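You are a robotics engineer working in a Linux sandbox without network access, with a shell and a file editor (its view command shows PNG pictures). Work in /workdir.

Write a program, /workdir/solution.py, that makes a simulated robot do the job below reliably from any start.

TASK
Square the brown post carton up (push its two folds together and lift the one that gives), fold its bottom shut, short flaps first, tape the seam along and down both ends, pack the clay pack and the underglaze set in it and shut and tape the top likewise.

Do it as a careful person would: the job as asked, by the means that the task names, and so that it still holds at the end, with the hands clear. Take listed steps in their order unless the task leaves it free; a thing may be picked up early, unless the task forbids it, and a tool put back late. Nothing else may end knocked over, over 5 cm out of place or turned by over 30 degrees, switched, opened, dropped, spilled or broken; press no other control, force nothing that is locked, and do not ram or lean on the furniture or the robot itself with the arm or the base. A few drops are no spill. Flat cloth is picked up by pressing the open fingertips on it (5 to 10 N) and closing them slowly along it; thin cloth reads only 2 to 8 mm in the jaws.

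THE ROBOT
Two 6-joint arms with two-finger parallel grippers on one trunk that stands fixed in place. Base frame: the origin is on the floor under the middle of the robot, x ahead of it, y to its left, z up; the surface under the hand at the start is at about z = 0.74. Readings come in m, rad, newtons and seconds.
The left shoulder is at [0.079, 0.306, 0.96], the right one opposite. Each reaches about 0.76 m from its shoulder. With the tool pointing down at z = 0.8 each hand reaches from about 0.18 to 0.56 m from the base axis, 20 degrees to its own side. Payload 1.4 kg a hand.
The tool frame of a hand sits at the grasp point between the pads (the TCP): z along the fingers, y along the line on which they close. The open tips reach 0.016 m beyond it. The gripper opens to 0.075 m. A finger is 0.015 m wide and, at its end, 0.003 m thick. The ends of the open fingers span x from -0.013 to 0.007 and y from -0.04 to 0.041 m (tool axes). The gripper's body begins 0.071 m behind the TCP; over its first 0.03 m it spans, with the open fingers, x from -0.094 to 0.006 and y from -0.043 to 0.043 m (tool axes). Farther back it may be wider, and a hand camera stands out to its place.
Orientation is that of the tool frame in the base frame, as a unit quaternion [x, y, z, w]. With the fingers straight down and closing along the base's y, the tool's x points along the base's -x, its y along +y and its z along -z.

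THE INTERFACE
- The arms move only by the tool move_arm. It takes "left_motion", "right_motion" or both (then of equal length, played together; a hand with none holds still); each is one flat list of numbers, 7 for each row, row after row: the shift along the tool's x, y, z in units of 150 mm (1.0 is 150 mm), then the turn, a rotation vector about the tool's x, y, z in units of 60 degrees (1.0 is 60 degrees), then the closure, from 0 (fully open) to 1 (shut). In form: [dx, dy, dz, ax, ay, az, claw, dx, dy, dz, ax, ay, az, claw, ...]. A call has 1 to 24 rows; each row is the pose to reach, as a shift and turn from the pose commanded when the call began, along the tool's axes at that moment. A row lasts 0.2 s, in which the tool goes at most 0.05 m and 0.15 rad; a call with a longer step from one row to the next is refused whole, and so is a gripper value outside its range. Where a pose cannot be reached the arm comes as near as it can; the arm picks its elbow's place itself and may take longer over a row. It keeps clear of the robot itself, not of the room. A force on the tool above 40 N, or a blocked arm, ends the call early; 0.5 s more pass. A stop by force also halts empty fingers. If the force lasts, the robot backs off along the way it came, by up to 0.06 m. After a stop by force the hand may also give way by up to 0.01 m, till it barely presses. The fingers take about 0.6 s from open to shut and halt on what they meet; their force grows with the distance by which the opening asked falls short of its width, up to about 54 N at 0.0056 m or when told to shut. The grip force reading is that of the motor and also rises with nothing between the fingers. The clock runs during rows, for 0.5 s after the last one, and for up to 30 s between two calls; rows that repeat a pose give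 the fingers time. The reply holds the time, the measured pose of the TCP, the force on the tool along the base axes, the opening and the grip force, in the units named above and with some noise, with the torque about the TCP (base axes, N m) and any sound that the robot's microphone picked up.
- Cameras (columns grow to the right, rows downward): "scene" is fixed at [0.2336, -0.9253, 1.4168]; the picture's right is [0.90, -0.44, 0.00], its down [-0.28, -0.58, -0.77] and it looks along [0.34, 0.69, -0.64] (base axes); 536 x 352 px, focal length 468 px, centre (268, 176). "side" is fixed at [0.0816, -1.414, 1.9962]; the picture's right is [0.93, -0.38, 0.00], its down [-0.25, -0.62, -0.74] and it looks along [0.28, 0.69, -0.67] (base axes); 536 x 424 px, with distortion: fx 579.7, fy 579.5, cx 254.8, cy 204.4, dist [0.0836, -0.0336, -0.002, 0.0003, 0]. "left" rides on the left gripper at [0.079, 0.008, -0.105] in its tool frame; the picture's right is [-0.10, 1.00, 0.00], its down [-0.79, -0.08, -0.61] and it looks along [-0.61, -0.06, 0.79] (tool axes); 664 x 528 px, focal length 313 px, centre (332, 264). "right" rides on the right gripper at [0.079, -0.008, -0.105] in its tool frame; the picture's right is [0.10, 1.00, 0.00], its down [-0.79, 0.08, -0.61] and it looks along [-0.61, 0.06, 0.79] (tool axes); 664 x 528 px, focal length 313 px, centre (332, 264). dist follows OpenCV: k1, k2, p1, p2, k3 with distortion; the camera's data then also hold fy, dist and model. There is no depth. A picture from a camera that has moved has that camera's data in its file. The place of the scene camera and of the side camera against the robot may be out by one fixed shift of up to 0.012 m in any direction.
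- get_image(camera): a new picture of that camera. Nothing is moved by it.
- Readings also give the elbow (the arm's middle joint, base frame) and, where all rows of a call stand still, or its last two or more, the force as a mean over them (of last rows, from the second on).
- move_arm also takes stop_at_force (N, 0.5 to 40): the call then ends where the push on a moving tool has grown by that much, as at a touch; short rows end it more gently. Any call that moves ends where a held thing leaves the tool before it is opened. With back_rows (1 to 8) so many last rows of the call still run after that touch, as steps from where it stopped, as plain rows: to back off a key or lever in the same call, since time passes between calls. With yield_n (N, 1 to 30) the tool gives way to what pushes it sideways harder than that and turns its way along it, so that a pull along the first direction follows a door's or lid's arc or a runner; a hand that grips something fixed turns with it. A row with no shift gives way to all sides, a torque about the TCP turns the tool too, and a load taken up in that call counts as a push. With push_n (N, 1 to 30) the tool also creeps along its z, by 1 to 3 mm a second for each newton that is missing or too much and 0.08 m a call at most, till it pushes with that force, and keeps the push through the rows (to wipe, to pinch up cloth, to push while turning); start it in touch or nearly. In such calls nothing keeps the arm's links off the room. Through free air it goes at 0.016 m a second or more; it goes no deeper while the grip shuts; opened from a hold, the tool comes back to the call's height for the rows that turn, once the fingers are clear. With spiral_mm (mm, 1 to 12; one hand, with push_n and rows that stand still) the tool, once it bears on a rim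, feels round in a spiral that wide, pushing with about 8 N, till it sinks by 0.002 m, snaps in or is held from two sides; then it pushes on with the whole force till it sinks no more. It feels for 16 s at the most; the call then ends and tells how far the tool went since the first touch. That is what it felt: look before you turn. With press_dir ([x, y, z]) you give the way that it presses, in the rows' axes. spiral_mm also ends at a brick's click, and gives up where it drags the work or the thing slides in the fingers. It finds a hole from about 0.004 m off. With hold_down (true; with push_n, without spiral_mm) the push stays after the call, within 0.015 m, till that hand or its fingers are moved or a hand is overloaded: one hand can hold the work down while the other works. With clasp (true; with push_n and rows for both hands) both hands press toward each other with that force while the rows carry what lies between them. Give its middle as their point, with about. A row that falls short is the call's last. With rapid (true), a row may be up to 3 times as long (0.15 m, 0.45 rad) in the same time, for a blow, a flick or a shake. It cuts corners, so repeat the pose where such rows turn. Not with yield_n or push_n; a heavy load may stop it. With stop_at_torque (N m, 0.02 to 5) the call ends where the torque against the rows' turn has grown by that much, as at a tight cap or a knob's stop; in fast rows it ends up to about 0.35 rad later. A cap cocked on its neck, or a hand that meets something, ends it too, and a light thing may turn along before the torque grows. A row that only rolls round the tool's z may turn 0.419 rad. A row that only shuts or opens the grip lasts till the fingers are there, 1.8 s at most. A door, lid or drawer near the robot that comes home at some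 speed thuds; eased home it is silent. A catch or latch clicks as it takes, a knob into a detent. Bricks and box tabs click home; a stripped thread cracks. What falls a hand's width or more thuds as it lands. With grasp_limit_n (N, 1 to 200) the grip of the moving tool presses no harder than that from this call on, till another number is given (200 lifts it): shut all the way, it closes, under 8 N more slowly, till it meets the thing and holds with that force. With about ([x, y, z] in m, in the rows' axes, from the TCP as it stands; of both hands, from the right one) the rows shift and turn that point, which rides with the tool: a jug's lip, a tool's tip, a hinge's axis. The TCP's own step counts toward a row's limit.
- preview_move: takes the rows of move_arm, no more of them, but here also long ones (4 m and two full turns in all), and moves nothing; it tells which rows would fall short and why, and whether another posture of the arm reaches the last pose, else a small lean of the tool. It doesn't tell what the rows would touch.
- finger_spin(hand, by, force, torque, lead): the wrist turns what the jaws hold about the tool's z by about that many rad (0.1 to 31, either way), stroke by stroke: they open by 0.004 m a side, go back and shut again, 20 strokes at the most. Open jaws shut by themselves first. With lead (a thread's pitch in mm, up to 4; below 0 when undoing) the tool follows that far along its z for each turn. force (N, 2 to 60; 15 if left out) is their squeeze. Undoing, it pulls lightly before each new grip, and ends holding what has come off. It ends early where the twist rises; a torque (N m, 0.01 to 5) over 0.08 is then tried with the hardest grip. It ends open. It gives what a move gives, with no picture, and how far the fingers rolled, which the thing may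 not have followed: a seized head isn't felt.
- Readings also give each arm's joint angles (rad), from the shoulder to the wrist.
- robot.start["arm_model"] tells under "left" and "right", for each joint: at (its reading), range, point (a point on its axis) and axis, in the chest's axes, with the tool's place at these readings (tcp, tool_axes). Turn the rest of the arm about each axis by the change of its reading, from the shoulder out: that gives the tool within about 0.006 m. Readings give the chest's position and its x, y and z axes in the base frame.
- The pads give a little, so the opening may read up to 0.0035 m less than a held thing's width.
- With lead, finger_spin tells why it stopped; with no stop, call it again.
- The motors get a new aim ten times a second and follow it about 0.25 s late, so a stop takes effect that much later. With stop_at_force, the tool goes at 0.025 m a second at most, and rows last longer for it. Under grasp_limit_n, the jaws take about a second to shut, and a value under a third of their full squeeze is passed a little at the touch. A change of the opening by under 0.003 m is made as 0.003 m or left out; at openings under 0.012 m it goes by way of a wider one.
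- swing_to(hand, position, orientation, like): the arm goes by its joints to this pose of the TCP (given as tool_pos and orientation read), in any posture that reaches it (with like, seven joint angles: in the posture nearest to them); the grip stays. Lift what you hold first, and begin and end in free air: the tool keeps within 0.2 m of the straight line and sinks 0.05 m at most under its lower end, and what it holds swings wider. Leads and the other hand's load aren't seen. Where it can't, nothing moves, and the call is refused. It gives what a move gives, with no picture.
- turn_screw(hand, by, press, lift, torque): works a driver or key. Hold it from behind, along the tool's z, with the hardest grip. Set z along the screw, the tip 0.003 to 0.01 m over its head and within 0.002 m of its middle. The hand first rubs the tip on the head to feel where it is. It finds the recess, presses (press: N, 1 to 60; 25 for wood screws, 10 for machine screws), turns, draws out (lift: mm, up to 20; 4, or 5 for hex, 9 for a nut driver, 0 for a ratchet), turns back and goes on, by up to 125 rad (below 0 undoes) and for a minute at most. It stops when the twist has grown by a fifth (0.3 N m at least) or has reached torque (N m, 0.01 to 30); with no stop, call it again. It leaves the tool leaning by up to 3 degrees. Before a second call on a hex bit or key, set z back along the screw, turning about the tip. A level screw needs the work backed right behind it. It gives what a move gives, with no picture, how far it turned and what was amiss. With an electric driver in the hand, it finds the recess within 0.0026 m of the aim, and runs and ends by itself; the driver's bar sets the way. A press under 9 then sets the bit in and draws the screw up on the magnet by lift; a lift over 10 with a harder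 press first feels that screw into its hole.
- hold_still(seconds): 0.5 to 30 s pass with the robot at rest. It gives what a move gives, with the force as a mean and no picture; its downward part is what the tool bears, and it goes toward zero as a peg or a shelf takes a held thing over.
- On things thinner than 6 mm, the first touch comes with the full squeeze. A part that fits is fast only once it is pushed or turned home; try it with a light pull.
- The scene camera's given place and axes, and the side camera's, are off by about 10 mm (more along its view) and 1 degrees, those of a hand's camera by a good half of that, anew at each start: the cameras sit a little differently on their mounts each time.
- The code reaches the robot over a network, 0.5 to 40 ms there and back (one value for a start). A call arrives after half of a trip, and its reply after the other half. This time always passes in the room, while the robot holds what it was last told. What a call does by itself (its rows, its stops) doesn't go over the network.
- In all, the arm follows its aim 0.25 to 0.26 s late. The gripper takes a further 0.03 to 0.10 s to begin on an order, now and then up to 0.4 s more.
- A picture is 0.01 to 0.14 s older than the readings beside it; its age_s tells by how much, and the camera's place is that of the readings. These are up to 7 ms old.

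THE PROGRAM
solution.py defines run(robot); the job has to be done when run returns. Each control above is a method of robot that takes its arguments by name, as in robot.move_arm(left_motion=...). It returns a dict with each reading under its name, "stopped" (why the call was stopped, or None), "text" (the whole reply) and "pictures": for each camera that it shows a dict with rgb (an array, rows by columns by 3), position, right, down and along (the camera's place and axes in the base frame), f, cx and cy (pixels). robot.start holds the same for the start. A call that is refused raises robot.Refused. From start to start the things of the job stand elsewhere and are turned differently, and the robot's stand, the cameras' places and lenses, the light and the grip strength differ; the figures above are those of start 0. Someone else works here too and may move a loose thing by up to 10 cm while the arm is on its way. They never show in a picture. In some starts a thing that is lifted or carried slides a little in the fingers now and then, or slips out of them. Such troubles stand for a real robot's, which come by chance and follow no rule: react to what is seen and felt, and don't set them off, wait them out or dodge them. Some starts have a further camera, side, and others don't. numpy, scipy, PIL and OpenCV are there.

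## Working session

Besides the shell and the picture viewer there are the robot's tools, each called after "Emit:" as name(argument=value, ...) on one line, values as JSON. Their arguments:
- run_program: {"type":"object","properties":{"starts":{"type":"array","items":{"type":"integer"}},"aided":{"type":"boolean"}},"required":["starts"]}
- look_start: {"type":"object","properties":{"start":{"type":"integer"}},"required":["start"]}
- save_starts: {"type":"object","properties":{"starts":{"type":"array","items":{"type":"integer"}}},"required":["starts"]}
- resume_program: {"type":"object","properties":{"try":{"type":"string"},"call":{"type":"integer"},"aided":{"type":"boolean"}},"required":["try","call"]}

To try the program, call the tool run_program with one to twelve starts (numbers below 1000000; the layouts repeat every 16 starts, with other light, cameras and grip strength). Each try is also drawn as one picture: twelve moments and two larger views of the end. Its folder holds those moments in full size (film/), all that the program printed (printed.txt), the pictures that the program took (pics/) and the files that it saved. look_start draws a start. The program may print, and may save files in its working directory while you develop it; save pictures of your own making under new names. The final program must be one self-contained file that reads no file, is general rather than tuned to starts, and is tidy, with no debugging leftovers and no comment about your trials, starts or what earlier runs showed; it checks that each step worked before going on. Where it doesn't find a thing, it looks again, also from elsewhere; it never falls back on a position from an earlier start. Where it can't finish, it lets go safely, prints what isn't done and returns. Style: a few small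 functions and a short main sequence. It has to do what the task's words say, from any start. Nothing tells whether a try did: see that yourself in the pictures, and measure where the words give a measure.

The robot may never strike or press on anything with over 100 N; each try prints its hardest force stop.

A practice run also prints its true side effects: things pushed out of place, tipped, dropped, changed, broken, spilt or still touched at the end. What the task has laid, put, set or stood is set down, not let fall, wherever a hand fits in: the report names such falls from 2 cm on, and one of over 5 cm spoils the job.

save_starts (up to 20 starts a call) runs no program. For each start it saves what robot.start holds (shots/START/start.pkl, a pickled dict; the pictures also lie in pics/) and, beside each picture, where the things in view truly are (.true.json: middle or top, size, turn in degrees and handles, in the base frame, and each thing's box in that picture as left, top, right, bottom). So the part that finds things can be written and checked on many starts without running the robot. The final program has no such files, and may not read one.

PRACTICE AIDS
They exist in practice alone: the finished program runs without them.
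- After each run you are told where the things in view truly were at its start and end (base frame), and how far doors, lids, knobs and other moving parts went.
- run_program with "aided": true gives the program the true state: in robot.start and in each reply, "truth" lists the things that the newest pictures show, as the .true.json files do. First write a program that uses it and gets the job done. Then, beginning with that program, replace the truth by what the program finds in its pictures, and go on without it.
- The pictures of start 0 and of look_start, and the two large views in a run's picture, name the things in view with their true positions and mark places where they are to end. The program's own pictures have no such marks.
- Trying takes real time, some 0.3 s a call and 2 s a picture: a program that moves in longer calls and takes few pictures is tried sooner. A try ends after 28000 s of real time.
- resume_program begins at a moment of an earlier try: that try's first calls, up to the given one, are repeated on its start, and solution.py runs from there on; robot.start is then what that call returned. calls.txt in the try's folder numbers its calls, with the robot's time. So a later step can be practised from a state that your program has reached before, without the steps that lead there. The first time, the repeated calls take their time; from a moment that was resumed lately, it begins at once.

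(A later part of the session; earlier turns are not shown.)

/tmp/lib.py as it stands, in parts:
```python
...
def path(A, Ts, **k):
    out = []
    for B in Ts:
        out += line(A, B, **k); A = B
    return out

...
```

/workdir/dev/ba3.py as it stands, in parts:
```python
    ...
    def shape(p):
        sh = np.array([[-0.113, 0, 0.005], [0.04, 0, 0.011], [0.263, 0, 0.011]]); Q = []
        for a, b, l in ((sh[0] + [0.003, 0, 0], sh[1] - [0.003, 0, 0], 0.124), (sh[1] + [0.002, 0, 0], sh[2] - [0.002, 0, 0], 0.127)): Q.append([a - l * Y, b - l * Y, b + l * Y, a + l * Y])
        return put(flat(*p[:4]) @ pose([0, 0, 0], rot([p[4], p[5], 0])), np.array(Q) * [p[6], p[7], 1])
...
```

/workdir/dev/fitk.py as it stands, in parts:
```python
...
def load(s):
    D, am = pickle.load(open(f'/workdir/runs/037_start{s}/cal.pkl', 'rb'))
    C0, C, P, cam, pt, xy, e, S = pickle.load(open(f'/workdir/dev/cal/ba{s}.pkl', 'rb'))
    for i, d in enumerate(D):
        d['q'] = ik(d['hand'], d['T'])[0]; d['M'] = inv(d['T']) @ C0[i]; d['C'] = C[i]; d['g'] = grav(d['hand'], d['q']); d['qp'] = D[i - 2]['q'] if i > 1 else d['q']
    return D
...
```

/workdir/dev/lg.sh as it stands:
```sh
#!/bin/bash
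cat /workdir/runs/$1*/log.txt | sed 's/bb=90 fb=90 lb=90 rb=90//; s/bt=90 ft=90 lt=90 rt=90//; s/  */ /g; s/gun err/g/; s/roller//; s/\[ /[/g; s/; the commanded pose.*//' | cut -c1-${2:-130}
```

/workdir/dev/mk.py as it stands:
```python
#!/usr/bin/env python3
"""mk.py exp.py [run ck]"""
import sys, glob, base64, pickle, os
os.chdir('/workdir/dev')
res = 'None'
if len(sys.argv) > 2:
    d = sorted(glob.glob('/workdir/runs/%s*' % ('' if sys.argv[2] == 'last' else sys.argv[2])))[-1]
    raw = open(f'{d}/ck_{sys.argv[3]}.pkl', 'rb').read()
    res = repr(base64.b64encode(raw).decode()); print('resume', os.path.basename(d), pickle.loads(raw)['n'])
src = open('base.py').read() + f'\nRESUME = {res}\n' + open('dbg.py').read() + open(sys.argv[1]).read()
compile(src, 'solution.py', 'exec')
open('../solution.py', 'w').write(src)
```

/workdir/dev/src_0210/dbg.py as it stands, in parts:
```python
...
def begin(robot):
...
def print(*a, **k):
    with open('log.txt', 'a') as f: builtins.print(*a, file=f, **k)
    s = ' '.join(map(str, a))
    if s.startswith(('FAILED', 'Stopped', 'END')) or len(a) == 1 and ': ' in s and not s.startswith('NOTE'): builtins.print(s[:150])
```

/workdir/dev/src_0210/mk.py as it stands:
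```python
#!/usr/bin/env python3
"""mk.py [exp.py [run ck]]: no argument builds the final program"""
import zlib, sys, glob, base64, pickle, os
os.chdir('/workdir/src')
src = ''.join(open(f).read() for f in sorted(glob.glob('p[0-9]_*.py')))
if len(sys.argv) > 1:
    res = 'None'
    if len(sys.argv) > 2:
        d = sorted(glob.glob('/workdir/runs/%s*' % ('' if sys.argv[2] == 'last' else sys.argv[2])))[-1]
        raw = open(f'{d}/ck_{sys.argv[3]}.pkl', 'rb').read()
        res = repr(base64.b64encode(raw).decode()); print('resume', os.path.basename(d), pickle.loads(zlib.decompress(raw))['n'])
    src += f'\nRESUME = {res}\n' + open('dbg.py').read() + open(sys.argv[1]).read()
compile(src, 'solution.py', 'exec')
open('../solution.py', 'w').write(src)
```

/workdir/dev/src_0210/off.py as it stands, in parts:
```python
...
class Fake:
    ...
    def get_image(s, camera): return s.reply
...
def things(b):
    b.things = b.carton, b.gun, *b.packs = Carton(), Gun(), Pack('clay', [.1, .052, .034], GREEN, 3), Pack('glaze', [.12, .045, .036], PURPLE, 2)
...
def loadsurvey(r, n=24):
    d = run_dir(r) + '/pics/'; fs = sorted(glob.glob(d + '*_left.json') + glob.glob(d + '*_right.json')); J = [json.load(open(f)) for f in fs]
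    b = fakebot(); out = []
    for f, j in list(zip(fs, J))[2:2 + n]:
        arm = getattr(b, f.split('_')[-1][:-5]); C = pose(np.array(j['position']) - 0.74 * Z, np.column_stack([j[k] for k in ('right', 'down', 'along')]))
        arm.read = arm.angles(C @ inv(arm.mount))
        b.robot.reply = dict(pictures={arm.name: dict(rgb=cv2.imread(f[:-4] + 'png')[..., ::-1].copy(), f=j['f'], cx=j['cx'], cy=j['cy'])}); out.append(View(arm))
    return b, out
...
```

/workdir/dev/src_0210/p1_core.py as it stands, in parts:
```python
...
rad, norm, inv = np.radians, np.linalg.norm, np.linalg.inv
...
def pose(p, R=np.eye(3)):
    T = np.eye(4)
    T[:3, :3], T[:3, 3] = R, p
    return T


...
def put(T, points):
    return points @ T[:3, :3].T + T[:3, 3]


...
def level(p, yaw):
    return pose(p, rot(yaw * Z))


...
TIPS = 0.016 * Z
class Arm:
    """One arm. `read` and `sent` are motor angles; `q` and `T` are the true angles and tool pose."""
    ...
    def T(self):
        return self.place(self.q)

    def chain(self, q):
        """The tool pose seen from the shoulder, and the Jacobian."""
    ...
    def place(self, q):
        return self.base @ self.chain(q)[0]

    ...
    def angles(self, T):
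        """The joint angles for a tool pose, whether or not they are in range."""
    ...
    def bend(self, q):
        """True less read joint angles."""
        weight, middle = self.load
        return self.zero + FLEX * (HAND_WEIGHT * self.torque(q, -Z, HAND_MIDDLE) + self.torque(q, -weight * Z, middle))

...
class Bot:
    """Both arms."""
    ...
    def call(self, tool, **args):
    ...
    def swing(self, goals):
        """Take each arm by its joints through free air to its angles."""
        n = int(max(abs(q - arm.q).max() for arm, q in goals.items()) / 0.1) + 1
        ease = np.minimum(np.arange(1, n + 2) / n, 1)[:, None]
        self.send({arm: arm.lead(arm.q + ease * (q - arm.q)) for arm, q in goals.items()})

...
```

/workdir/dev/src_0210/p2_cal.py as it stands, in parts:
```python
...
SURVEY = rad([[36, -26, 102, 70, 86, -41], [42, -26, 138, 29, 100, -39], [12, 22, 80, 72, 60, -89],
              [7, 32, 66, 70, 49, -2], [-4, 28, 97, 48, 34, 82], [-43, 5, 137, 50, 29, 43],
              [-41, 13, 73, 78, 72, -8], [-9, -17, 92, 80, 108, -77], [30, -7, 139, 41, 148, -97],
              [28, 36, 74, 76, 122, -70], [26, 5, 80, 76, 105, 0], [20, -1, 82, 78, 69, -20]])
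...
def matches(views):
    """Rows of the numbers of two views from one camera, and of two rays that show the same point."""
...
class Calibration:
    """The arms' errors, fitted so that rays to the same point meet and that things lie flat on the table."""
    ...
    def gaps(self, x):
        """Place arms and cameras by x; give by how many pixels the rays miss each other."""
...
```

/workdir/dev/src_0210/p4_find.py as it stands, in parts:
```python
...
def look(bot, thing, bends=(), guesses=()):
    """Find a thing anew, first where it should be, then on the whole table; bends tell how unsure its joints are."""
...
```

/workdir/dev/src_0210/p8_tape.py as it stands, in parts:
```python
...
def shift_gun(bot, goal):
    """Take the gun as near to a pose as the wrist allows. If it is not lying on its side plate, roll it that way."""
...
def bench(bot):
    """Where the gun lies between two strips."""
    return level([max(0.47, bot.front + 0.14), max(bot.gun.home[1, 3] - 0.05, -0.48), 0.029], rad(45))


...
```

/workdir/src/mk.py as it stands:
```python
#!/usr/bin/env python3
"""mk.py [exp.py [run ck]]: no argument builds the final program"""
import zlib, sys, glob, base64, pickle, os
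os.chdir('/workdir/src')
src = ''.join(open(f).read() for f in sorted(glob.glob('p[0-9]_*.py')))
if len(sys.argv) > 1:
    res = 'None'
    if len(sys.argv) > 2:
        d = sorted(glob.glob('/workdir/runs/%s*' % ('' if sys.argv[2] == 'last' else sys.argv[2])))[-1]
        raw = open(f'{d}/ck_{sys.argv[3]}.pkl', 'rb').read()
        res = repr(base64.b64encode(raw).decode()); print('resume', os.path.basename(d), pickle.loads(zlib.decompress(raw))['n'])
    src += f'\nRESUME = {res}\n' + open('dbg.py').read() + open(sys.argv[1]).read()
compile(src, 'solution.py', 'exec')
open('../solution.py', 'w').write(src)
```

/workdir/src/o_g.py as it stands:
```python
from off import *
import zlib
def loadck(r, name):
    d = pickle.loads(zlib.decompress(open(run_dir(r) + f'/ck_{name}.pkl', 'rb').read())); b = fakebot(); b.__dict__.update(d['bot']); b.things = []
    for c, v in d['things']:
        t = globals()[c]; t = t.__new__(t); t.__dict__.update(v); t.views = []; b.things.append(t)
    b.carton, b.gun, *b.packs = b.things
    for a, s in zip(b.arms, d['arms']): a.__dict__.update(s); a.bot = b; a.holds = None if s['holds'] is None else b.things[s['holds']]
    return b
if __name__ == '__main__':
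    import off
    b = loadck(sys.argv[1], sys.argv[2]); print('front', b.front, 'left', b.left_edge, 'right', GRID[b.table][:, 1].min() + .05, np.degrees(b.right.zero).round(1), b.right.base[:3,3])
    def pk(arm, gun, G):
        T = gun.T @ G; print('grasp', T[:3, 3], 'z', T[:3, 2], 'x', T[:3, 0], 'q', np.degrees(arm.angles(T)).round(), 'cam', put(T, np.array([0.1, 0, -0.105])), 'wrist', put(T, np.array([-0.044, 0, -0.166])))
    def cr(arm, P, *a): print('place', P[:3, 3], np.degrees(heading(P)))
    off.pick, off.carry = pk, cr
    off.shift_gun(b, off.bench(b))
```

View /workdir/v/a.png

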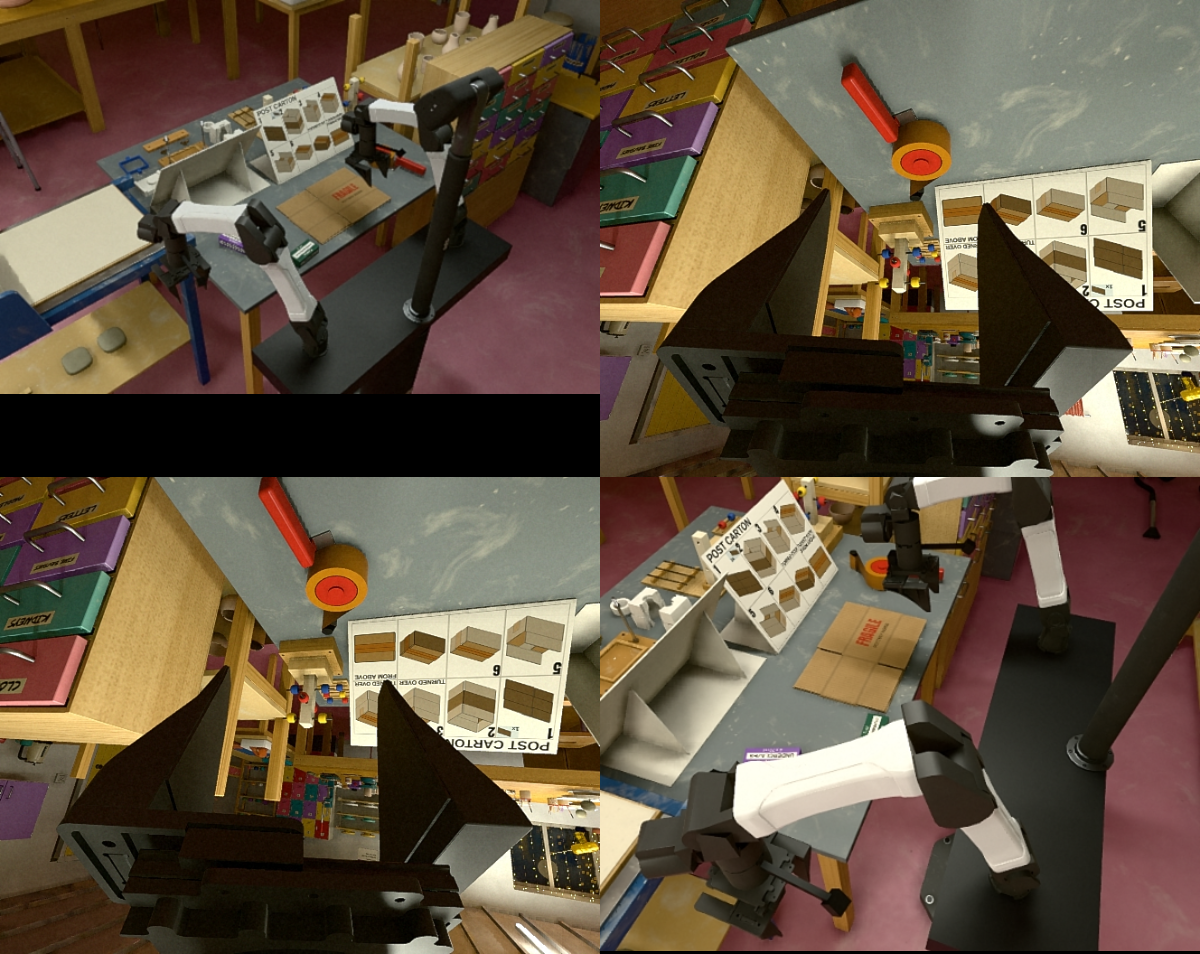

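```bash
cd /workdir/src; cat > x3.py <<'E'
def run(robot):
    b = begin(robot); call = Bot.call
    def c(s, tool, **a):
        r = call(s, tool, **a); A = s.right
        print(s.robot.n, tool, 'read', np.degrees(A.read).round(1), 'F', np.round(r['right_contact_force']), np.round(r['right_ft_torque'], 1), (put(A.T, TIPS) * 1000).round(), r['stopped'])
        return r
    Bot.call = c
    send = Bot.send
    def sd(s, orders, **k):
        if s.right in orders: print('   send', np.degrees(orders[s.right][0]).round(1), '->', np.degrees(orders[s.right][-1]).round(1), len(orders[s.right]))
        return send(s, orders, **k)
    Bot.send = sd
    look(b, b.gun)
    try: shift_gun(b, bench(b))
    except Trouble as e: print('T', e); b.robot.get_image(camera='scene'); b.robot.get_image(camera='side'); b.robot.get_image(camera='right')
E
python3 mk.py x3.py 083_start3 shut_flaps
```

```text
resume 083_start3 264
```

Emit:
resume_program(try="083_start3", call=264, aided=true)

```text
start 3: the program ran to its end; ended at 450 s after 11 calls; force stops 0; side effects: none; picture: runs/084_start3/film.png
truly, at the start (base frame, m): brown post carton middle [0.525, -0.16, 0.742], turned -90.0 degrees; clay pack middle [0.399, 0.032, 0.757], turned 96.0 degrees; brown post carton inside top [0.48, -0.16, 0.818], turned -90.0 degrees; underglaze set middle [0.585, 0.172, 0.758], turned 21.0 degrees; brown post carton back bottom flap middle [0.436, -0.31, 0.751], turned to 0.0 degrees (shut 90.0, open 0.0); brown post carton front bottom flap middle [0.436, -0.16, 0.742], turned to 0.0 degrees (shut 90.0, open 0.0); brown post carton left bottom flap middle [0.44, -0.125, 0.748], turned to 0.0 degrees (shut 90.0, open 0.0); brown post carton back wall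 middle [0.525, -0.31, 0.751], turned to 178.0 degrees (shut 90.0, open 0.0); brown post carton left wall middle [0.525, -0.125, 0.748], turned to 2.0 degrees (shut 90.0, open 0.0); brown post carton back top flap middle [0.614, -0.31, 0.751], turned to 0.0 degrees (shut 90.0, open 0.0); brown post carton front top flap middle [0.614, -0.16, 0.742], turned to 0.0 degrees (shut 90.0, open 0.0); brown post carton left top flap middle [0.61, -0.125, 0.748], turned to 0.0 degrees (shut 90.0, open 0.0); red tape gun middle [0.554, -0.581, 0.769], turned 10.0 degrees
truly, at the end (base frame, m): brown post carton middle [0.399, -0.029, 0.866], turned -90.0 degrees; clay pack middle [0.399, 0.255, 0.757], turned 90.0 degrees; underglaze set middle [0.497, 0.256, 0.758], turned -90.0 degrees; red tape gun middle [0.554, -0.581, 0.769], turned 10.0 degrees; brown post carton left bottom flap middle [0.477, 0.045, 0.915], turned to 87.3 degrees (shut 90.0, open 0.0); brown post carton left wall middle [0.476, 0.084, 0.866], turned to 90.7 degrees (shut 90.0, open 0.0); brown post carton front bottom flap middle [0.429, -0.029, 0.94], turned to 52.7 degrees (shut 90.0, open 0.0); brown post carton left top flap middle [0.476, 0.084, 0.782], turned to 0.0 degrees (shut 90.0, open 0.0); brown post carton back bottom flap middle [0.526, -0.027, 0.945], turned to 44.1 degrees (shut 90.0, open 0.0); fine brushes class drawer middle [0.484, -0.992, 0.789], slid to 0.0 (shut 0.0, open 0.176); brown post carton front top flap middle [0.399, -0.029, 0.778], turned to 0.6 degrees (shut 90.0, open 0.0); kidneys class drawer middle [0.484, -0.992, 0.897], slid to 0.0 (shut 0.0, open 0.176); brown post carton right bottom flap middle [0.475, -0.102, 0.915], turned to 87.7 degrees (shut 90.0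, open 0.0); letters class drawer middle [0.484, -0.992, 0.681], slid to 0.0 (shut 0.0, open 0.176); brown post carton back wall middle [0.553, -0.027, 0.866], turned to 89.3 degrees (shut 90.0, open 0.0); carton leaflet middle [0.839, -0.36, 0.873], turned -90.0 degrees
truly, parts that move: brown post carton back bottom flap turns from 90 (shut) to 0 (open) degrees: 0 at the start, -10.1 to 76.2 on the way, 44.1 at the end; brown post carton front bottom flap turns from 90 (shut) to 0 (open) degrees: 0 at the start, -1.3 to 90 on the way, 52.7 at the end; brown post carton left bottom flap turns from 90 (shut) to 0 (open) degrees: 0 at the start, -0.1 to 144.1 on the way, 87.3 at the end; brown post carton back wall turns from 90 (shut) to 0 (open) degrees: 178 at the start, 46.6 to 178 on the way, 89.3 at the end; brown post carton left wall turns from 90 (shut) to 0 (open) degrees: 2 at the start, 2 to 133.4 on the way, 90.7 at the end; brown post carton back top flap turns from 90 (shut) to 0 (open) degrees: 0 at the start, -0.1 to 4.7 on the way, 1.4 at the end; brown post carton front top flap turns from 90 (shut) to 0 (open) degrees: 0 at the start, -0.2 to 5.3 on the way, 0.6 at the end; brown post carton left top flap turns from 90 (shut) to 0 (open) degrees: 0 at the start, 0 to 0 on the way, 0 at the end
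```

```bash
cd /workdir; dev/lg.sh 084_start3 200; python3 - <<'E'
import cv2,glob,numpy as np
fs=sorted(glob.glob('runs/084_start3/pics/*.png'))[-3:]; print(fs)
c=[cv2.imread(f) for f in fs]
c=[cv2.resize(i,(600,int(600*i.shape[0]/i.shape[1]))) for i in c]
H=max(i.shape[0] for i in c); c=[cv2.copyMakeBorder(i,0,H-i.shape[0],0,0,0) for i in c]
cv2.imwrite('v/a.png',np.hstack(c))
E
```

```text
 send [-22.7 -25.1 107.5 69.8 52.1 -60.6] -> [-49.1 -12.1 96. 58.2 79.4 -21.1] 9
265 move_arm read [-49.2 -13. 97. 58.4 78.8 -21.6] F [-1. 1. -2.] [0. 0. 0.] [278. -499. 308.] None
fit 266 tape g 1 f0.83 s0.66 [535 -577 29] y10 err [-19 4 0] y 10.0 
 send [-49.2 -13. 97. 58.5 78.8 -21.6] -> [-49.2 -13. 97. 58.5 78.8 -21.6] 1
267 move_arm read [-49.4 -13. 96.9 58.5 78.7 -21.9] F [1. -2. 1.] [-0. 0. -0.] [277. -500. 309.] None
 send [-48. -7.4 91.1 60.1 80.2 -24. ] -> [-34.6 47. 32.4 74.5 93.3 -45.1] 13
NOTE 268 stopped in row 13 (right hand): the arm was blocked
268 move_arm read [-35. 44.1 37.5 67.7 92.7 -44.6] F [-3. 2. -3.] [-0. -0.1 -0. ] [465. -617. 241.] stopped in row 13 (right hand): the arm was blocked
269 swing_to read [-35. 44.1 37.2 67.7 92.7 -44.6] F [-2. 2. -3.] [-0. -0.1 0. ] [466. -618. 242.] None
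270 swing_to read [-35. 44.6 38.2 67.8 92.7 -44.6] F [-3. 1. -2.] [0. -0. 0.] [463. -616. 233.] None
 send [-35.3 51.3 35.2 70.8 92.2 -44. ] -> [-35.3 64.3 28.7 74.7 91.7 -43.5] 3
271 move_arm read [-35. 62.6 34.3 62.3 92.2 -43.5] F [-18. 12. -7.] [-0.4 -0.6 0. ] [483. -628. 99.] None
fit 272 tape g 1 f0.94 s0.53 [582 -604 45] y10 err [28 -23 16] y 10.0 
T the tape gun is no longer where it was
['runs/084_start3/pics/311_scene.png', 'runs/084_start3/pics/312_side.png', 'runs/084_start3/pics/313_right.png']
```

View /workdir/v/a.png

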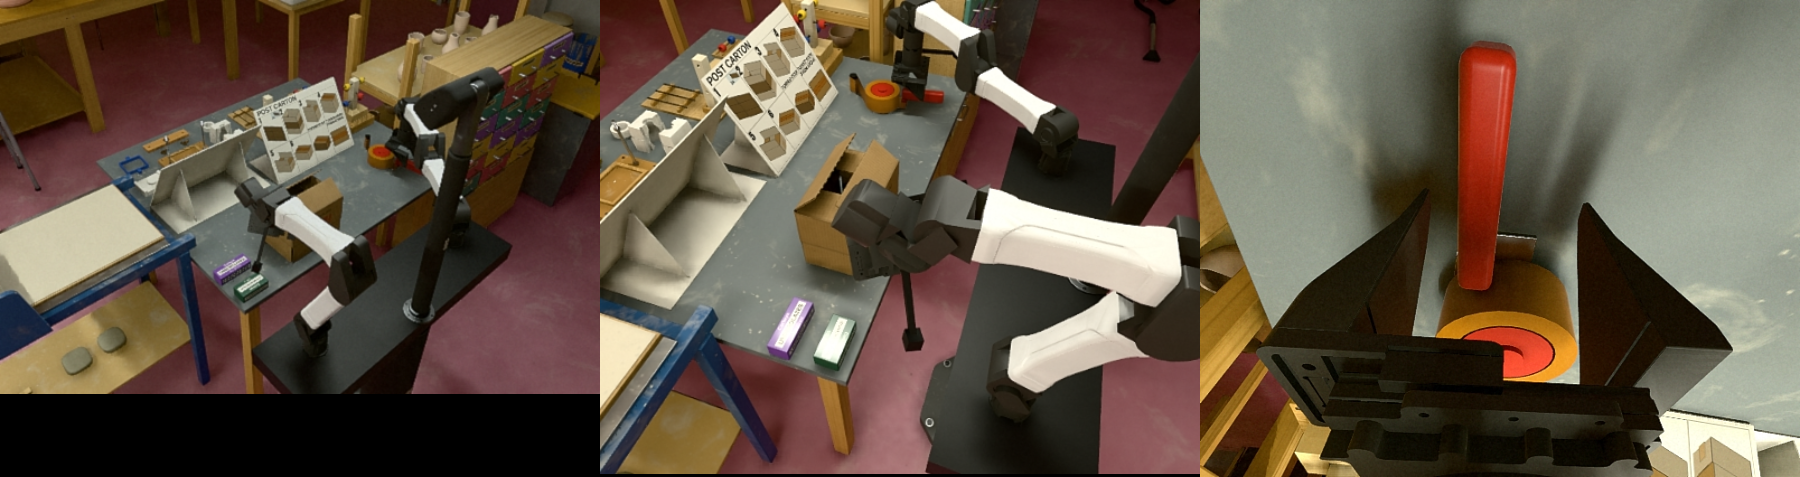

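```bash
cd /workdir/src; cat > o_s.py <<'E'
from off import *
b,V=loadsurvey(sys.argv[1])
for v,q in zip(V[1::2],SURVEY): print(np.degrees(q).round(), np.degrees(v.read-q).round(1))
E
python3 o_s.py 083_start3; cat > x3.py <<'E'
def run(robot):
    b = begin(robot); A = b.right
    def go(q):
        q = rad(q)
        try: b.send({A: [q, q, q]})
        except Trouble as e: print('T', e)
        r = b.robot.last; print(np.degrees(q).round(), 'read-sent', np.degrees(A.read - q).round(1), 'F', np.round(r['right_contact_force']), np.round(r['right_ft_torque'], 1))
    b.swing({A: rad([-30, 0, 90, 60, 90, -40])})
    for w in (50, 60, 66, 70, 74, 78, 82): go([-30, 0, 90, w, 90, -40])
    go([-30, 0, 90, 40, 90, -40]); go([-30, 30, 60, 40, 90, -40])
    for e in (50, 44, 38, 34, 30, 28): go([-30, 50, e, 40, 90, -40])
    for w in (50, 56, 62, 68, 74): go([-30, 50, 40, w, 90, -40])
E
python3 mk.py x3.py 083_start3 shut_flaps
```

```text
[ 36. -26. 102.  70.  86. -41.] [-0.2 -0.3 -0.3 -0.4  0.5  0.1]
[ 42. -26. 138.  29. 100. -39.] [-0.3 -0.4 -0.4  0.1 -0.4 -0.1]
[ 12.  22.  80.  72.  60. -89.] [ 0.2 -0.9 -0.2 -0.2  0.1  0.3]
[ 7. 32. 66. 70. 49. -2.] [ 0.2 -0.9  0.  -0.6  0.   0.2]
[-4. 28. 97. 48. 34. 82.] [ 0.1 -0.8  0.1  0.   0.1  0.1]
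[-43.   5. 137.  50.  29.  43.] [-0.  -0.5  0.2  1.7  0.6 -1.8]
[-41.  13.  73.  78.  72.  -8.] [ 0.   0.1 -0.7 -0.1 -0.4  0. ]
[ -9. -17.  92.  80. 108. -77.] [-0.4 -0.3 -0.6  0.5 -0.4 -0.3]
[ 30.  -7. 139.  41. 148. -97.] [-0.  -0.3  0.   1.5 -0.2  1. ]
[ 28.  36.  74.  76. 122. -70.] [-0.5 -0.8 -0.  -0.5  0.4 -0.6]
[ 26.   5.  80.  76. 105.   0.] [-0.1 -0.3 -0.7  0.6  0.3 -0.4]
[ 20.  -1.  82.  78.  69. -20.] [ 0.  -0.4 -0.2 -0.2  0.   0.2]
resume 083_start3 264
```

Emit:
resume_program(try="083_start3", call=264)

```text
start 3: the program ran to its end; ended at 468 s after 25 calls; force stops 2, the hardest at 40 N; side effects: none; picture: runs/085_start3/film.png
truly, at the start (base frame, m): brown post carton middle [0.525, -0.16, 0.742], turned -90.0 degrees; clay pack middle [0.399, 0.032, 0.757], turned 96.0 degrees; brown post carton inside top [0.48, -0.16, 0.818], turned -90.0 degrees; underglaze set middle [0.585, 0.172, 0.758], turned 21.0 degrees; brown post carton back bottom flap middle [0.436, -0.31, 0.751], turned to 0.0 degrees (shut 90.0, open 0.0); brown post carton front bottom flap middle [0.436, -0.16, 0.742], turned to 0.0 degrees (shut 90.0, open 0.0); brown post carton left bottom flap middle [0.44, -0.125, 0.748], turned to 0.0 degrees (shut 90.0, open 0.0); brown post carton back wall middle [0.525, -0.31, 0.751], turned to 178.0 degrees (shut 90.0, open 0.0); brown post carton left wall middle [0.525, -0.125, 0.748], turned to 2.0 degrees (shut 90.0, open 0.0); brown post carton back top flap middle [0.614, -0.31, 0.751], turned to 0.0 degrees (shut 90.0, open 0.0); brown post carton front top flap middle [0.614, -0.16, 0.742], turned to 0.0 degrees (shut 90.0, open 0.0); brown post carton left top flap middle [0.61, -0.125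, 0.748], turned to 0.0 degrees (shut 90.0, open 0.0); red tape gun middle [0.554, -0.581, 0.769], turned 10.0 degrees
truly, at the end (base frame, m): brown post carton middle [0.399, -0.029, 0.866], turned -90.0 degrees; clay pack middle [0.399, 0.255, 0.757], turned 90.0 degrees; underglaze set middle [0.497, 0.256, 0.758], turned -90.0 degrees; red tape gun middle [0.554, -0.581, 0.769], turned 10.0 degrees; brown post carton left bottom flap middle [0.477, 0.045, 0.915], turned to 87.3 degrees (shut 90.0, open 0.0); brown post carton left wall middle [0.476, 0.084, 0.866], turned to 90.7 degrees (shut 90.0, open 0.0); brown post carton front bottom flap middle [0.429, -0.029, 0.94], turned to 52.7 degrees (shut 90.0, open 0.0); brown post carton left top flap middle [0.476, 0.084, 0.782], turned to 0.0 degrees (shut 90.0, open 0.0); brown post carton back bottom flap middle [0.526, -0.027, 0.945], turned to 44.1 degrees (shut 90.0, open 0.0); brown post carton front top flap middle [0.399, -0.029, 0.778], turned to 0.6 degrees (shut 90.0, open 0.0); carton leaflet middle [0.839, -0.36, 0.873], turned -90.0 degrees; brown post carton right bottom flap middle [0.475, -0.102, 0.915], turned to 87.7 degrees (shut 90.0, open 0.0); brown post carton back wall middle [0.553, -0.027, 0.866], turned to 89.3 degrees (shut 90.0, open 0.0); brown post carton right wall middle [0.476, -0.14, 0.866], turned to 90.7 degrees (shut 90.0, open 0.0); kidneys class drawer middle [0.484, -0.992, 0.897], slid to 0.0 (shut 0.0, open 0.176); cloths class drawer middle [0.484, -0.992, 1.005], slid to 0.0 (shut 0.0, open 0.176)
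truly, parts that move: brown post carton back bottom flap turns from 90 (shut) to 0 (open) degrees: 0 at the start, 0 to 44.1 on the way, 44.1 at the end; brown post carton front bottom flap turns from 90 (shut) to 0 (open) degrees: 0 at the start, 0 to 52.7 on the way, 52.7 at the end; brown post carton left bottom flap turns from 90 (shut) to 0 (open) degrees: 0 at the start, 0 to 87.3 on the way, 87.3 at the end; brown post carton back wall turns from 90 (shut) to 0 (open) degrees: 178 at the start, 89.3 to 178 on the way, 89.3 at the end; brown post carton left wall turns from 90 (shut) to 0 (open) degrees: 2 at the start, 2 to 90.7 on the way, 90.7 at the end; brown post carton back top flap turns from 90 (shut) to 0 (open) degrees: 0 at the start, 0 to 0 on the way, 0 at the end; brown post carton front top flap turns from 90 (shut) to 0 (open) degrees: 0 at the start, 0 to 0.6 on the way, 0.6 at the end; brown post carton left top flap turns from 90 (shut) to 0 (open) degrees: 0 at the start, 0 to 0 on the way, 0 at the end
```

```bash
cd /workdir; dev/lg.sh 085_start3 200
```

```text
[-30. 0. 90. 50. 90. -40.] read-sent [0.1 0.6 -0.5 0.3 0.1 0.3] F [2. -1. 1.] [-0. 0. -0.]
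[-30. 0. 90. 60. 90. -40.] read-sent [-0.1 0.4 -0.3 0.1 0. -0.1] F [4. -3. 2.] [-0. 0. 0.]
[-30. 0. 90. 66. 90. -40.] read-sent [-0.1 0.2 0. 0. 0.2 -0.3] F [0. -1. -0.] [0. -0. -0.]
[-30. 0. 90. 70. 90. -40.] read-sent [-0. 0.2 0. -0.2 0.4 -0.4] F [0. -0. -1.] [-0. -0. 0.]
[-30. 0. 90. 74. 90. -40.] read-sent [-0.1 0.2 0. -0.2 0.4 -0.5] F [0. -0. 1.] [-0. 0. -0.]
[-30. 0. 90. 78. 90. -40.] read-sent [-0.1 0.2 0. -0.3 0.3 -0.1] F [1. -0. 1.] [-0. -0. 0.]
[-30. 0. 90. 82. 90. -40.] read-sent [-0.3 0. 0. -0.3 0.2 -0.3] F [-0. 0. -1.] [-0.1 0. 0. ]
[-30. 0. 90. 40. 90. -40.] read-sent [-0.3 0. -0.1 0.5 -0.7 0.2] F [0. -0. 1.] [0.1 -0. 0. ]
[-30. 30. 60. 40. 90. -40.] read-sent [0.4 -1.3 3. -1.7 0. 0.5] F [-3. 2. -2.] [0. -0. -0.]
[-30. 50. 50. 40. 90. -40.] read-sent [-0.1 -0.7 1.6 -1.2 0.2 0.1] F [-5. 3. -3.] [-0. -0. -0.]
[-30. 50. 44. 40. 90. -40.] read-sent [-0. -1.1 1.6 -0.7 0.1 0.2] F [-2. 2. -1.] [0. -0. 0.]
[-30. 50. 38. 40. 90. -40.] read-sent [0.1 -1. 2.2 -0.9 0. -0.1] F [0. -0. 0.] [0. 0. -0.]
[-30. 50. 34. 40. 90. -40.] read-sent [0.1 -1.4 3.1 -1.2 -0.1 0. ] F [-3. 2. -2.] [-0. -0. 0.]
NOTE 279 stopped in row 3 (right hand): the force on the tool passed its limit at 40 N (the readings are from after the stop)
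T stopped in row 3 (right hand): the force on the tool passed its limit at 40 N (the readings are from after the stop)
[-30. 50. 30. 40. 90. -40.] read-sent [-0. 0.1 7.2 0.6 -0.1 -0.1] F [3. -2. 2.] [0. 0. 0.]
NOTE 282 stopped in row 4 (right hand): the force on the tool passed its limit at 40 N (the readings are from after the stop)
T stopped in row 4 (right hand): the force on the tool passed its limit at 40 N (the readings are from after the stop)
[-30. 50. 28. 40. 90. -40.] read-sent [0.2 2.1 8.2 0.3 0.1 -0.2] F [-7. 3. -3.] [0. 0. -0.]
[-30. 50. 40. 50. 90. -40.] read-sent [-0.1 1.3 -1. 0.9 0.1 -0.5] F [7. -4. 2.] [0. 0. -0.]
[-30. 50. 40. 56. 90. -40.] read-sent [-0. 0.5 0.4 -0.2 0.1 -0.3] F [5. -3. 2.] [0. 0. 0.]
[-30. 50. 40. 62. 90. -40.] read-sent [-0. 0.4 0.6 -0.6 0.2 -0.4] F [3. -3. 1.] [-0. -0. 0.]
[-30. 50. 40. 68. 90. -40.] read-sent [-0.1 0.1 1.2 -0.6 0.2 -0.2] F [-1. 1. -1.] [-0. -0. 0.]
[-30. 50. 40. 74. 90. -40.] read-sent [-0. 0.5 -0.7 -6.9 0.2 -0.3] F [-7. 3. -4.] [-0.2 -0.4 0. ]
```

```bash
cd /workdir/src; nproc; cat > o_m.py <<'E'
from o_g import *
import re
for r in sorted(glob.glob('/workdir/runs/0[5-8]*')):
    if not os.path.exists(r + '/ck_get_bearings.pkl'): continue
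    b = loadck(os.path.basename(r), 'get_bearings'); L = [l for l in open(r + '/log.txt') if l.startswith('found 12')][:2]
    s = os.path.basename(r).ljust(12)
    for a, l in zip(b.arms, L):
        n = [float(x) for x in re.findall(r'-?\d+\.?\d*', l)]
        if len(n) < 11: continue
        s += f' | {a.name[0]} z {np.degrees(a.zero).round(1)} own err {np.round([n[1] - 1000 * n[8], n[2] - 1000 * n[9], n[3] - 78])}'
    print(s)
E
python3 o_m.py
```

```text
2
059_start0  
059_start1  
059_start3  
059_start5  
059_start6  
071_start14  | l z [ 6.5 -0.2  1.   1.   0.5 -2.7] own err [  98. -586.   41.] | r z [ 7.3 -0.3  0.1 -3.1  0.1  3.9] own err [11.  2. -7.]
072_start0   | l z [ 0.4 -0.9  0.5 -2.9  1.9 -3.8] own err [14. 10. -3.] | r z [ 0.3 -1.   0.1  0.7  1.8  2.5] own err [-1. -4.  2.]
072_start11  | l z [ 0.2  0.   0.4 -3.9  2.5  0.7] own err [ 20.   8. -12.] | r z [ 0.1 -0.6  0.4 -0.7 -1.9  2.3] own err [-1.  8. -4.]
072_start14  | l z [ 0.  -0.2  0.5  1.2  0.5 -2.6] own err [-9.  2. -6.] | r z [ 0.1 -0.3  0.3 -3.2  0.2  4. ] own err [11.  2. -7.]
072_start2   | l z [ 0.1 -0.   0.5  0.6 -0.5  6.2] own err [-5. -7. -7.] | r z [ 0.2  0.8  0.9 -3.   1.1  3.3] own err [  4.  -4. -15.]
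076_start1   | l z [ 0.1  0.2  0.6  3.4 -0.6 -1. ] own err [-19.  -1.  -3.] | r z [ 0.1 -0.7 -0.1  1.6  0.1  2.8] own err [-7.  2.  3.]
076_start3   | l z [ 0.2 -0.2  0.   1.7  0.3 -2.9] own err [-8.  2. -4.] | r z [ 0.  -1.4  1.1  9.  -2.1 -1.7] own err [-40.   4.   9.]
076_start4   | l z [ 0.1  0.1 -0.4 -1.6  1.   0.3] own err [ 9.  3. -4.] | r z [ 0.  -0.1  0.1  0.6 -1.7 -1.5] own err [-5.  5. -5.]
076_start6   | l z [-0.1 -0.2  0.7  1.7 -1.1 -3.1] own err [-12.  -2.  -4.] | r z [ 0.1 -0.3  0.2 -2.5 -0.9 -3.3] own err [ 6.  1. -6.]
076_start7   | l z [-0.1 -0.3  0.2  3.7 -2.3  2.2] own err [-19.  -6.  -2.] | r z [-0.  -0.2 -0.   1.8  0.9  2. ] own err [-7. -2. -2.]
076_start8   | l z [ 0.3  0.2 -0.2 -1.5 -1.2 -0.9] own err [ 2. -5. -6.] | r z [ 0.3  0.1 -0.4  1.2  2.8  0.5] own err [-5. -9. -5.]
083_start10  | l z [-0.  -1.   0.9 -0.2 -0.1  0.2] own err [-2. -1. -1.] | r z [ 0.  -0.1  0.5 -1.7 -1.6 -0.3] own err [ 2.  5. -6.]
083_start12  | l z [ 0.3 -0.2  0.6  0.8 -0.2  2.6] own err [-8. -2. -4.] | r z [ 0.4 -0.4  0.4  0.6  2.3 -2.4] own err [ -2. -10.  -3.]
083_start13  | l z [ 0.3 -0.2  0.2  0.3  0.9  0.1] own err [ 0.  3. -2.] | r z [ 0.3 -0.5  0.7 -0.9 -0.1 -0.9] own err [-1.  0. -2.]
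083_start15  | l z [ 0.2 -0.1  0.1 -2.4 -2.4 -1.6] own err [ 4. -7. -5.] | r z [0.2 0.1 0.2 0.5 3.6 0.3] own err [ -2. -12.  -7.]
083_start3   | l z [ 0.2 -0.  -0.   1.8  0.4 -2.9] own err [-8.  2. -5.] | r z [ 0.  -0.7  0.1  9.8 -2.2 -1.6] own err [-38.   5.   9.]
```

```bash
cd /workdir/src; cat > o_m2.py <<'E'
from off import *
import off
MODE = None
def camera(s, read):
    q = read + s.bend(read); T = s.place(q)
    q0 = q - s.zero * MODE; T0 = s.place(q0)
    return pose(T0[:3, 3], T[:3, :3]) @ s.mount @ s.skew
Arm.camera = camera
for r in sys.argv[1:]:
    b, V = loadsurvey(r); P = matches(V); off.matches = lambda v: P
    for name, m in ('joint', [0] * 6), ('wrist', [0, 0, 0, 1, 1, 1]), ('all', [1] * 6), ('half', [0, 0, 0, .5, .5, .5]):
        MODE = np.array(m); c = Calibration(b, V); g = c.gaps(c.x); pl = c.x[36:].reshape(-1, 2, 6)
        print(r, name, 'cost %.0f' % np.log1p((g / .5)**2).sum(), 'play', np.sqrt((pl**2).mean((0, 2))).round(2), 'med', np.median(np.sqrt((pl**2).mean(2)), 0).round(2), *[np.degrees(a.zero).round(1) for a in b.arms])
    off.matches = matches
E
time python3 o_m2.py 083_start3 076_start7 083_start15 076_start1
```

```text
Traceback (most recent call last):
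  File "/workdir/src/o_m2.py", line 10, in <module>
    b, V = loadsurvey(r); P = matches(V); off.matches = lambda v: P
           ~~~~~~~~~~^^^
  File "/workdir/src/off.py", line 66, in loadsurvey
    b.robot.reply = dict(pictures={arm.name: dict(rgb=cv2.imread(f[:-4] + 'png')[..., ::-1].copy(), f=j['f'], cx=j['cx'], cy=j['cy'])}); out.append(View(arm))
                                                                                                                                                    ~~~~^^^^^
  File "<string>", line 323, in __init__
  File "/workdir/src/o_m2.py", line 6, in camera
    q0 = q - s.zero * MODE; T0 = s.place(q0)
             ~~~~~~~^~~~~~
TypeError: unsupported operand type(s) for *: 'float' and 'NoneType'

real	0m1.612s
user	0m1.426s
sys	0m0.158s
```

```bash
cd /workdir/src; sed -i 's/^MODE = None/MODE = 0/' o_m2.py; time python3 o_m2.py 083_start3 076_start7 083_start15 076_start1
```

```text
083_start3 joint cost 1477 play [0.41 4.86] med [0.3  0.73] [ 0.   0.   0.1  1.7  0.4 -3. ] [-0.  -0.4 -0.3 10.1 -2.  -1.7]
083_start3 wrist cost 1550 play [0.76 8.22] med [0.41 1.23] [-0.  -0.6  0.7  1.8  0.4 -3. ] [ 0.  -5.1  3.2 12.  -2.2 -1. ]
083_start3 all cost 1656 play [0.86 5.95] med [0.44 0.6 ] [-0.2  0.7  0.7  0.7  0.5 -3.1] [-0.1  4.2  4.2  4.2 -1.9 -1.7]
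083_start3 half cost 1500 play [0.45 6.3 ] med [0.33 0.35] [-0.  -0.3  0.3  1.8  0.4 -3. ] [-0.  -2.5  0.5 11.9 -2.3 -1.4]
076_start7 joint cost 2510 play [0.52 2.26] med [0.34 0.58] [-0.  -0.4  0.4  3.6 -2.3  2.1] [ 0.  -0.1  0.2  1.6  0.9  2.1]
076_start7 wrist cost 2602 play [4.03 2.87] med [0.59 0.64] [-0.  -2.8  2.4  4.  -2.5  2.5] [-0.  -0.7  0.6  2.1  1.1  2.2]
076_start7 all cost 2592 play [3.39 2.62] med [1.53 0.72] [-1.4  1.4  1.4  1.4 -2.3  1.8] [-0.   0.7  0.7  0.7  1.1  2.1]
076_start7 half cost 2524 play [1.35 2.54] med [0.48 0.56] [ 0.  -1.7  1.3  4.  -2.4  2.3] [ 0.  -0.3  0.3  1.8  1.   2.1]
083_start15 joint cost 2110 play [0.6 0.5] med [0.49 0.29] [-0.  -0.2  0.3 -2.5 -2.4 -1.7] [0.  0.2 0.1 0.6 3.7 0.4]
083_start15 wrist cost 2202 play [2.52 3.55] med [0.82 0.78] [ 0.   1.2 -0.7 -3.  -2.5 -1.5] [ 0.  -0.3  0.7  0.3  3.9  0.4]
083_start15 all cost 2202 play [2.64 3.39] med [0.51 0.92] [-1.  -0.8 -0.8 -0.8 -2.9 -2. ] [0.6 0.3 0.3 0.3 4.  0.5]
083_start15 half cost 2166 play [1.21 1.16] med [0.69 0.48] [-0.   0.1 -0.1 -2.6 -2.7 -1.7] [0.  0.1 0.2 0.8 4.  0.4]
076_start1 joint cost 1931 play [2.03 0.43] med [0.26 0.32] [ 0.   0.1  0.8  3.3 -0.6 -1. ] [-0.  -0.2 -0.4  1.7  0.2  2.8]
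076_start1 wrist cost 1981 play [0.95 0.57] med [0.35 0.3 ] [ 0.  -1.1  2.1  3.5 -0.6 -0.8] [ 0.  -0.9  0.4  1.7  0.2  2.8]
076_start1 all cost 2036 play [1.54 0.48] med [0.77 0.43] [-0.1  1.6  1.6  1.6 -0.5 -0.9] [-0.4  0.5  0.5  0.5  0.2  2.6]
076_start1 half cost 1950 play [1.46 0.46] med [0.35 0.37] [ 0.  -0.4  1.2  3.6 -0.7 -0.9] [ 0.  -0.6 -0.1  1.8  0.2  2.8]
real	8m17.726s
user	8m46.875s
sys	0m3.729s
```

```bash
cd /workdir/src; cat > o_m.py <<'E'
from o_g import *
import re, json
R = {k: [] for k in ('start', 'fixed', 'none')}
for r in sorted(glob.glob('/workdir/runs/0[78]*')):
    if not os.path.exists(r + '/ck_get_bearings.pkl') or '071' in r: continue
    b = loadck(os.path.basename(r), 'get_bearings'); L = [l for l in open(r + '/log.txt') if l.startswith('found 24')][:3]
    E = []
    for t, l in zip(b.things[1:], L):
        n = [float(x) for x in re.findall(r'-?\d+\.?\d*', l)]; E.append((t.T[:3, 3], np.array(n[8:11]) - .74 * Z))
    A, B = np.array(E).swapaxes(0, 1); 
    f = least_squares(lambda x: (put(level([*x[:2], 0], x[2]), A) - B)[:, :2].ravel(), np.zeros(3)).x; W = level([*f[:2], 0], f[2])
    s = os.path.basename(r).ljust(12)
    for a in b.arms:
        j = json.load(open(r + f'/pics/000_{a.name}.json')); C = pose(np.array(j['position']) - 0.74 * Z, np.column_stack([j[k] for k in ('right', 'down', 'along')]))
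        base = a.base; a.base = pose([0.06, -0.3 * a.side, 0.22]); q0 = a.angles(C @ inv(a.mount)); nominal = a.base; a.load = 0, TIPS
        for k, q in ('start', q0), ('fixed', rad([0, 18, 90, 72, 90, 0])), ('none', None):
            e = (W @ base @ a.chain(q + a.bend(q))[0] - nominal @ a.chain(q)[0])[:3, 3] * 1000 if q is not None else (W @ base - nominal)[:3, 3] * 1000
            R[k].append(e)
            if k != 'none': s += f' {k} {e.round()}'
        s += f' q1 {np.degrees(q0[0]):.0f} |'
    print(s)
for k in R: print(k, np.mean(R[k], 0).round(1), np.std(R[k], 0).round(1))
E
python3 o_m.py
```

```text
072_start0   start [-2.  4.  3.] fixed [-1.  0.  2.] q1 -19 | start [-3. -1.  2.] fixed [-3. -1.  2.] q1 1 |
072_start11  start [1. 7. 4.] fixed [2. 2. 4.] q1 -17 | start [ 0. -2.  3.] fixed [ 0. -3.  3.] q1 -3 |
072_start14  start [ 2. -1.  4.] fixed [0. 1. 4.] q1 -25 | start [-1.  1.  2.] fixed [-1. -3.  1.] q1 16 |
072_start2   start [ 3. -1.  4.] fixed [2. 1. 4.] q1 -20 | start [ 2. -0.  3.] fixed [ 1. -1.  3.] q1 2 |
076_start1   start [  5. -10.   0.] fixed [-1.  0.  2.] q1 -36 | start [-1.  2. -1.] fixed [-2. -2. -0.] q1 -33 |
076_start3   start [ 2. -1.  5.] fixed [1. 2. 6.] q1 -28 | start [-2. -9.  3.] fixed [-2. -3.  3.] q1 8 |
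076_start4   start [ 1. -2.  2.] fixed [2. 0. 2.] q1 21 | start [ 1. -1. -0.] fixed [-1. -2.  2.] q1 -32 |
076_start6   start [ 5. -4. -1.] fixed [0. 1. 1.] q1 -36 | start [-1. -7.  1.] fixed [-0. -2.  1.] q1 -32 |
076_start7   start [ 3. -7. -1.] fixed [-1.  0.  2.] q1 -28 | start [-1. -3.  2.] fixed [-2. -1.  2.] q1 16 |
076_start8   start [2. 5. 5.] fixed [1. 2. 5.] q1 -24 | start [ 1. -4.  1.] fixed [-0. -2.  1.] q1 14 |
083_start10  start [ 2. -1.  0.] fixed [0. 1. 1.] q1 -35 | start [ 1. -6. -1.] fixed [ 0. -3.  0.] q1 -32 |
083_start12  start [ 4. -4.  2.] fixed [1. 0. 3.] q1 -39 | start [-1. -1.  0.] fixed [-1. -4.  1.] q1 -32 |
083_start13  start [-0.  2. -1.] fixed [1. 0. 0.] q1 28 | start [-1. -3. -2.] fixed [-1. -3. -2.] q1 41 |
083_start15  start [3. 5. 3.] fixed [ 2. -0.  3.] q1 -32 | start [-4. -2. -1.] fixed [-1. -4. -0.] q1 -34 |
083_start3   start [ 2. -2.  5.] fixed [1. 2. 5.] q1 -28 | start [-2. -8.  2.] fixed [-2. -3.  2.] q1 8 |
start [ 0.7 -1.8  1.7] [2.3 4.  2. ]
fixed [-0.1 -0.7  2.1] [1.3 1.9 1.6]
none [3.9 0.  2.2] [12.3  4.   3.8]
```

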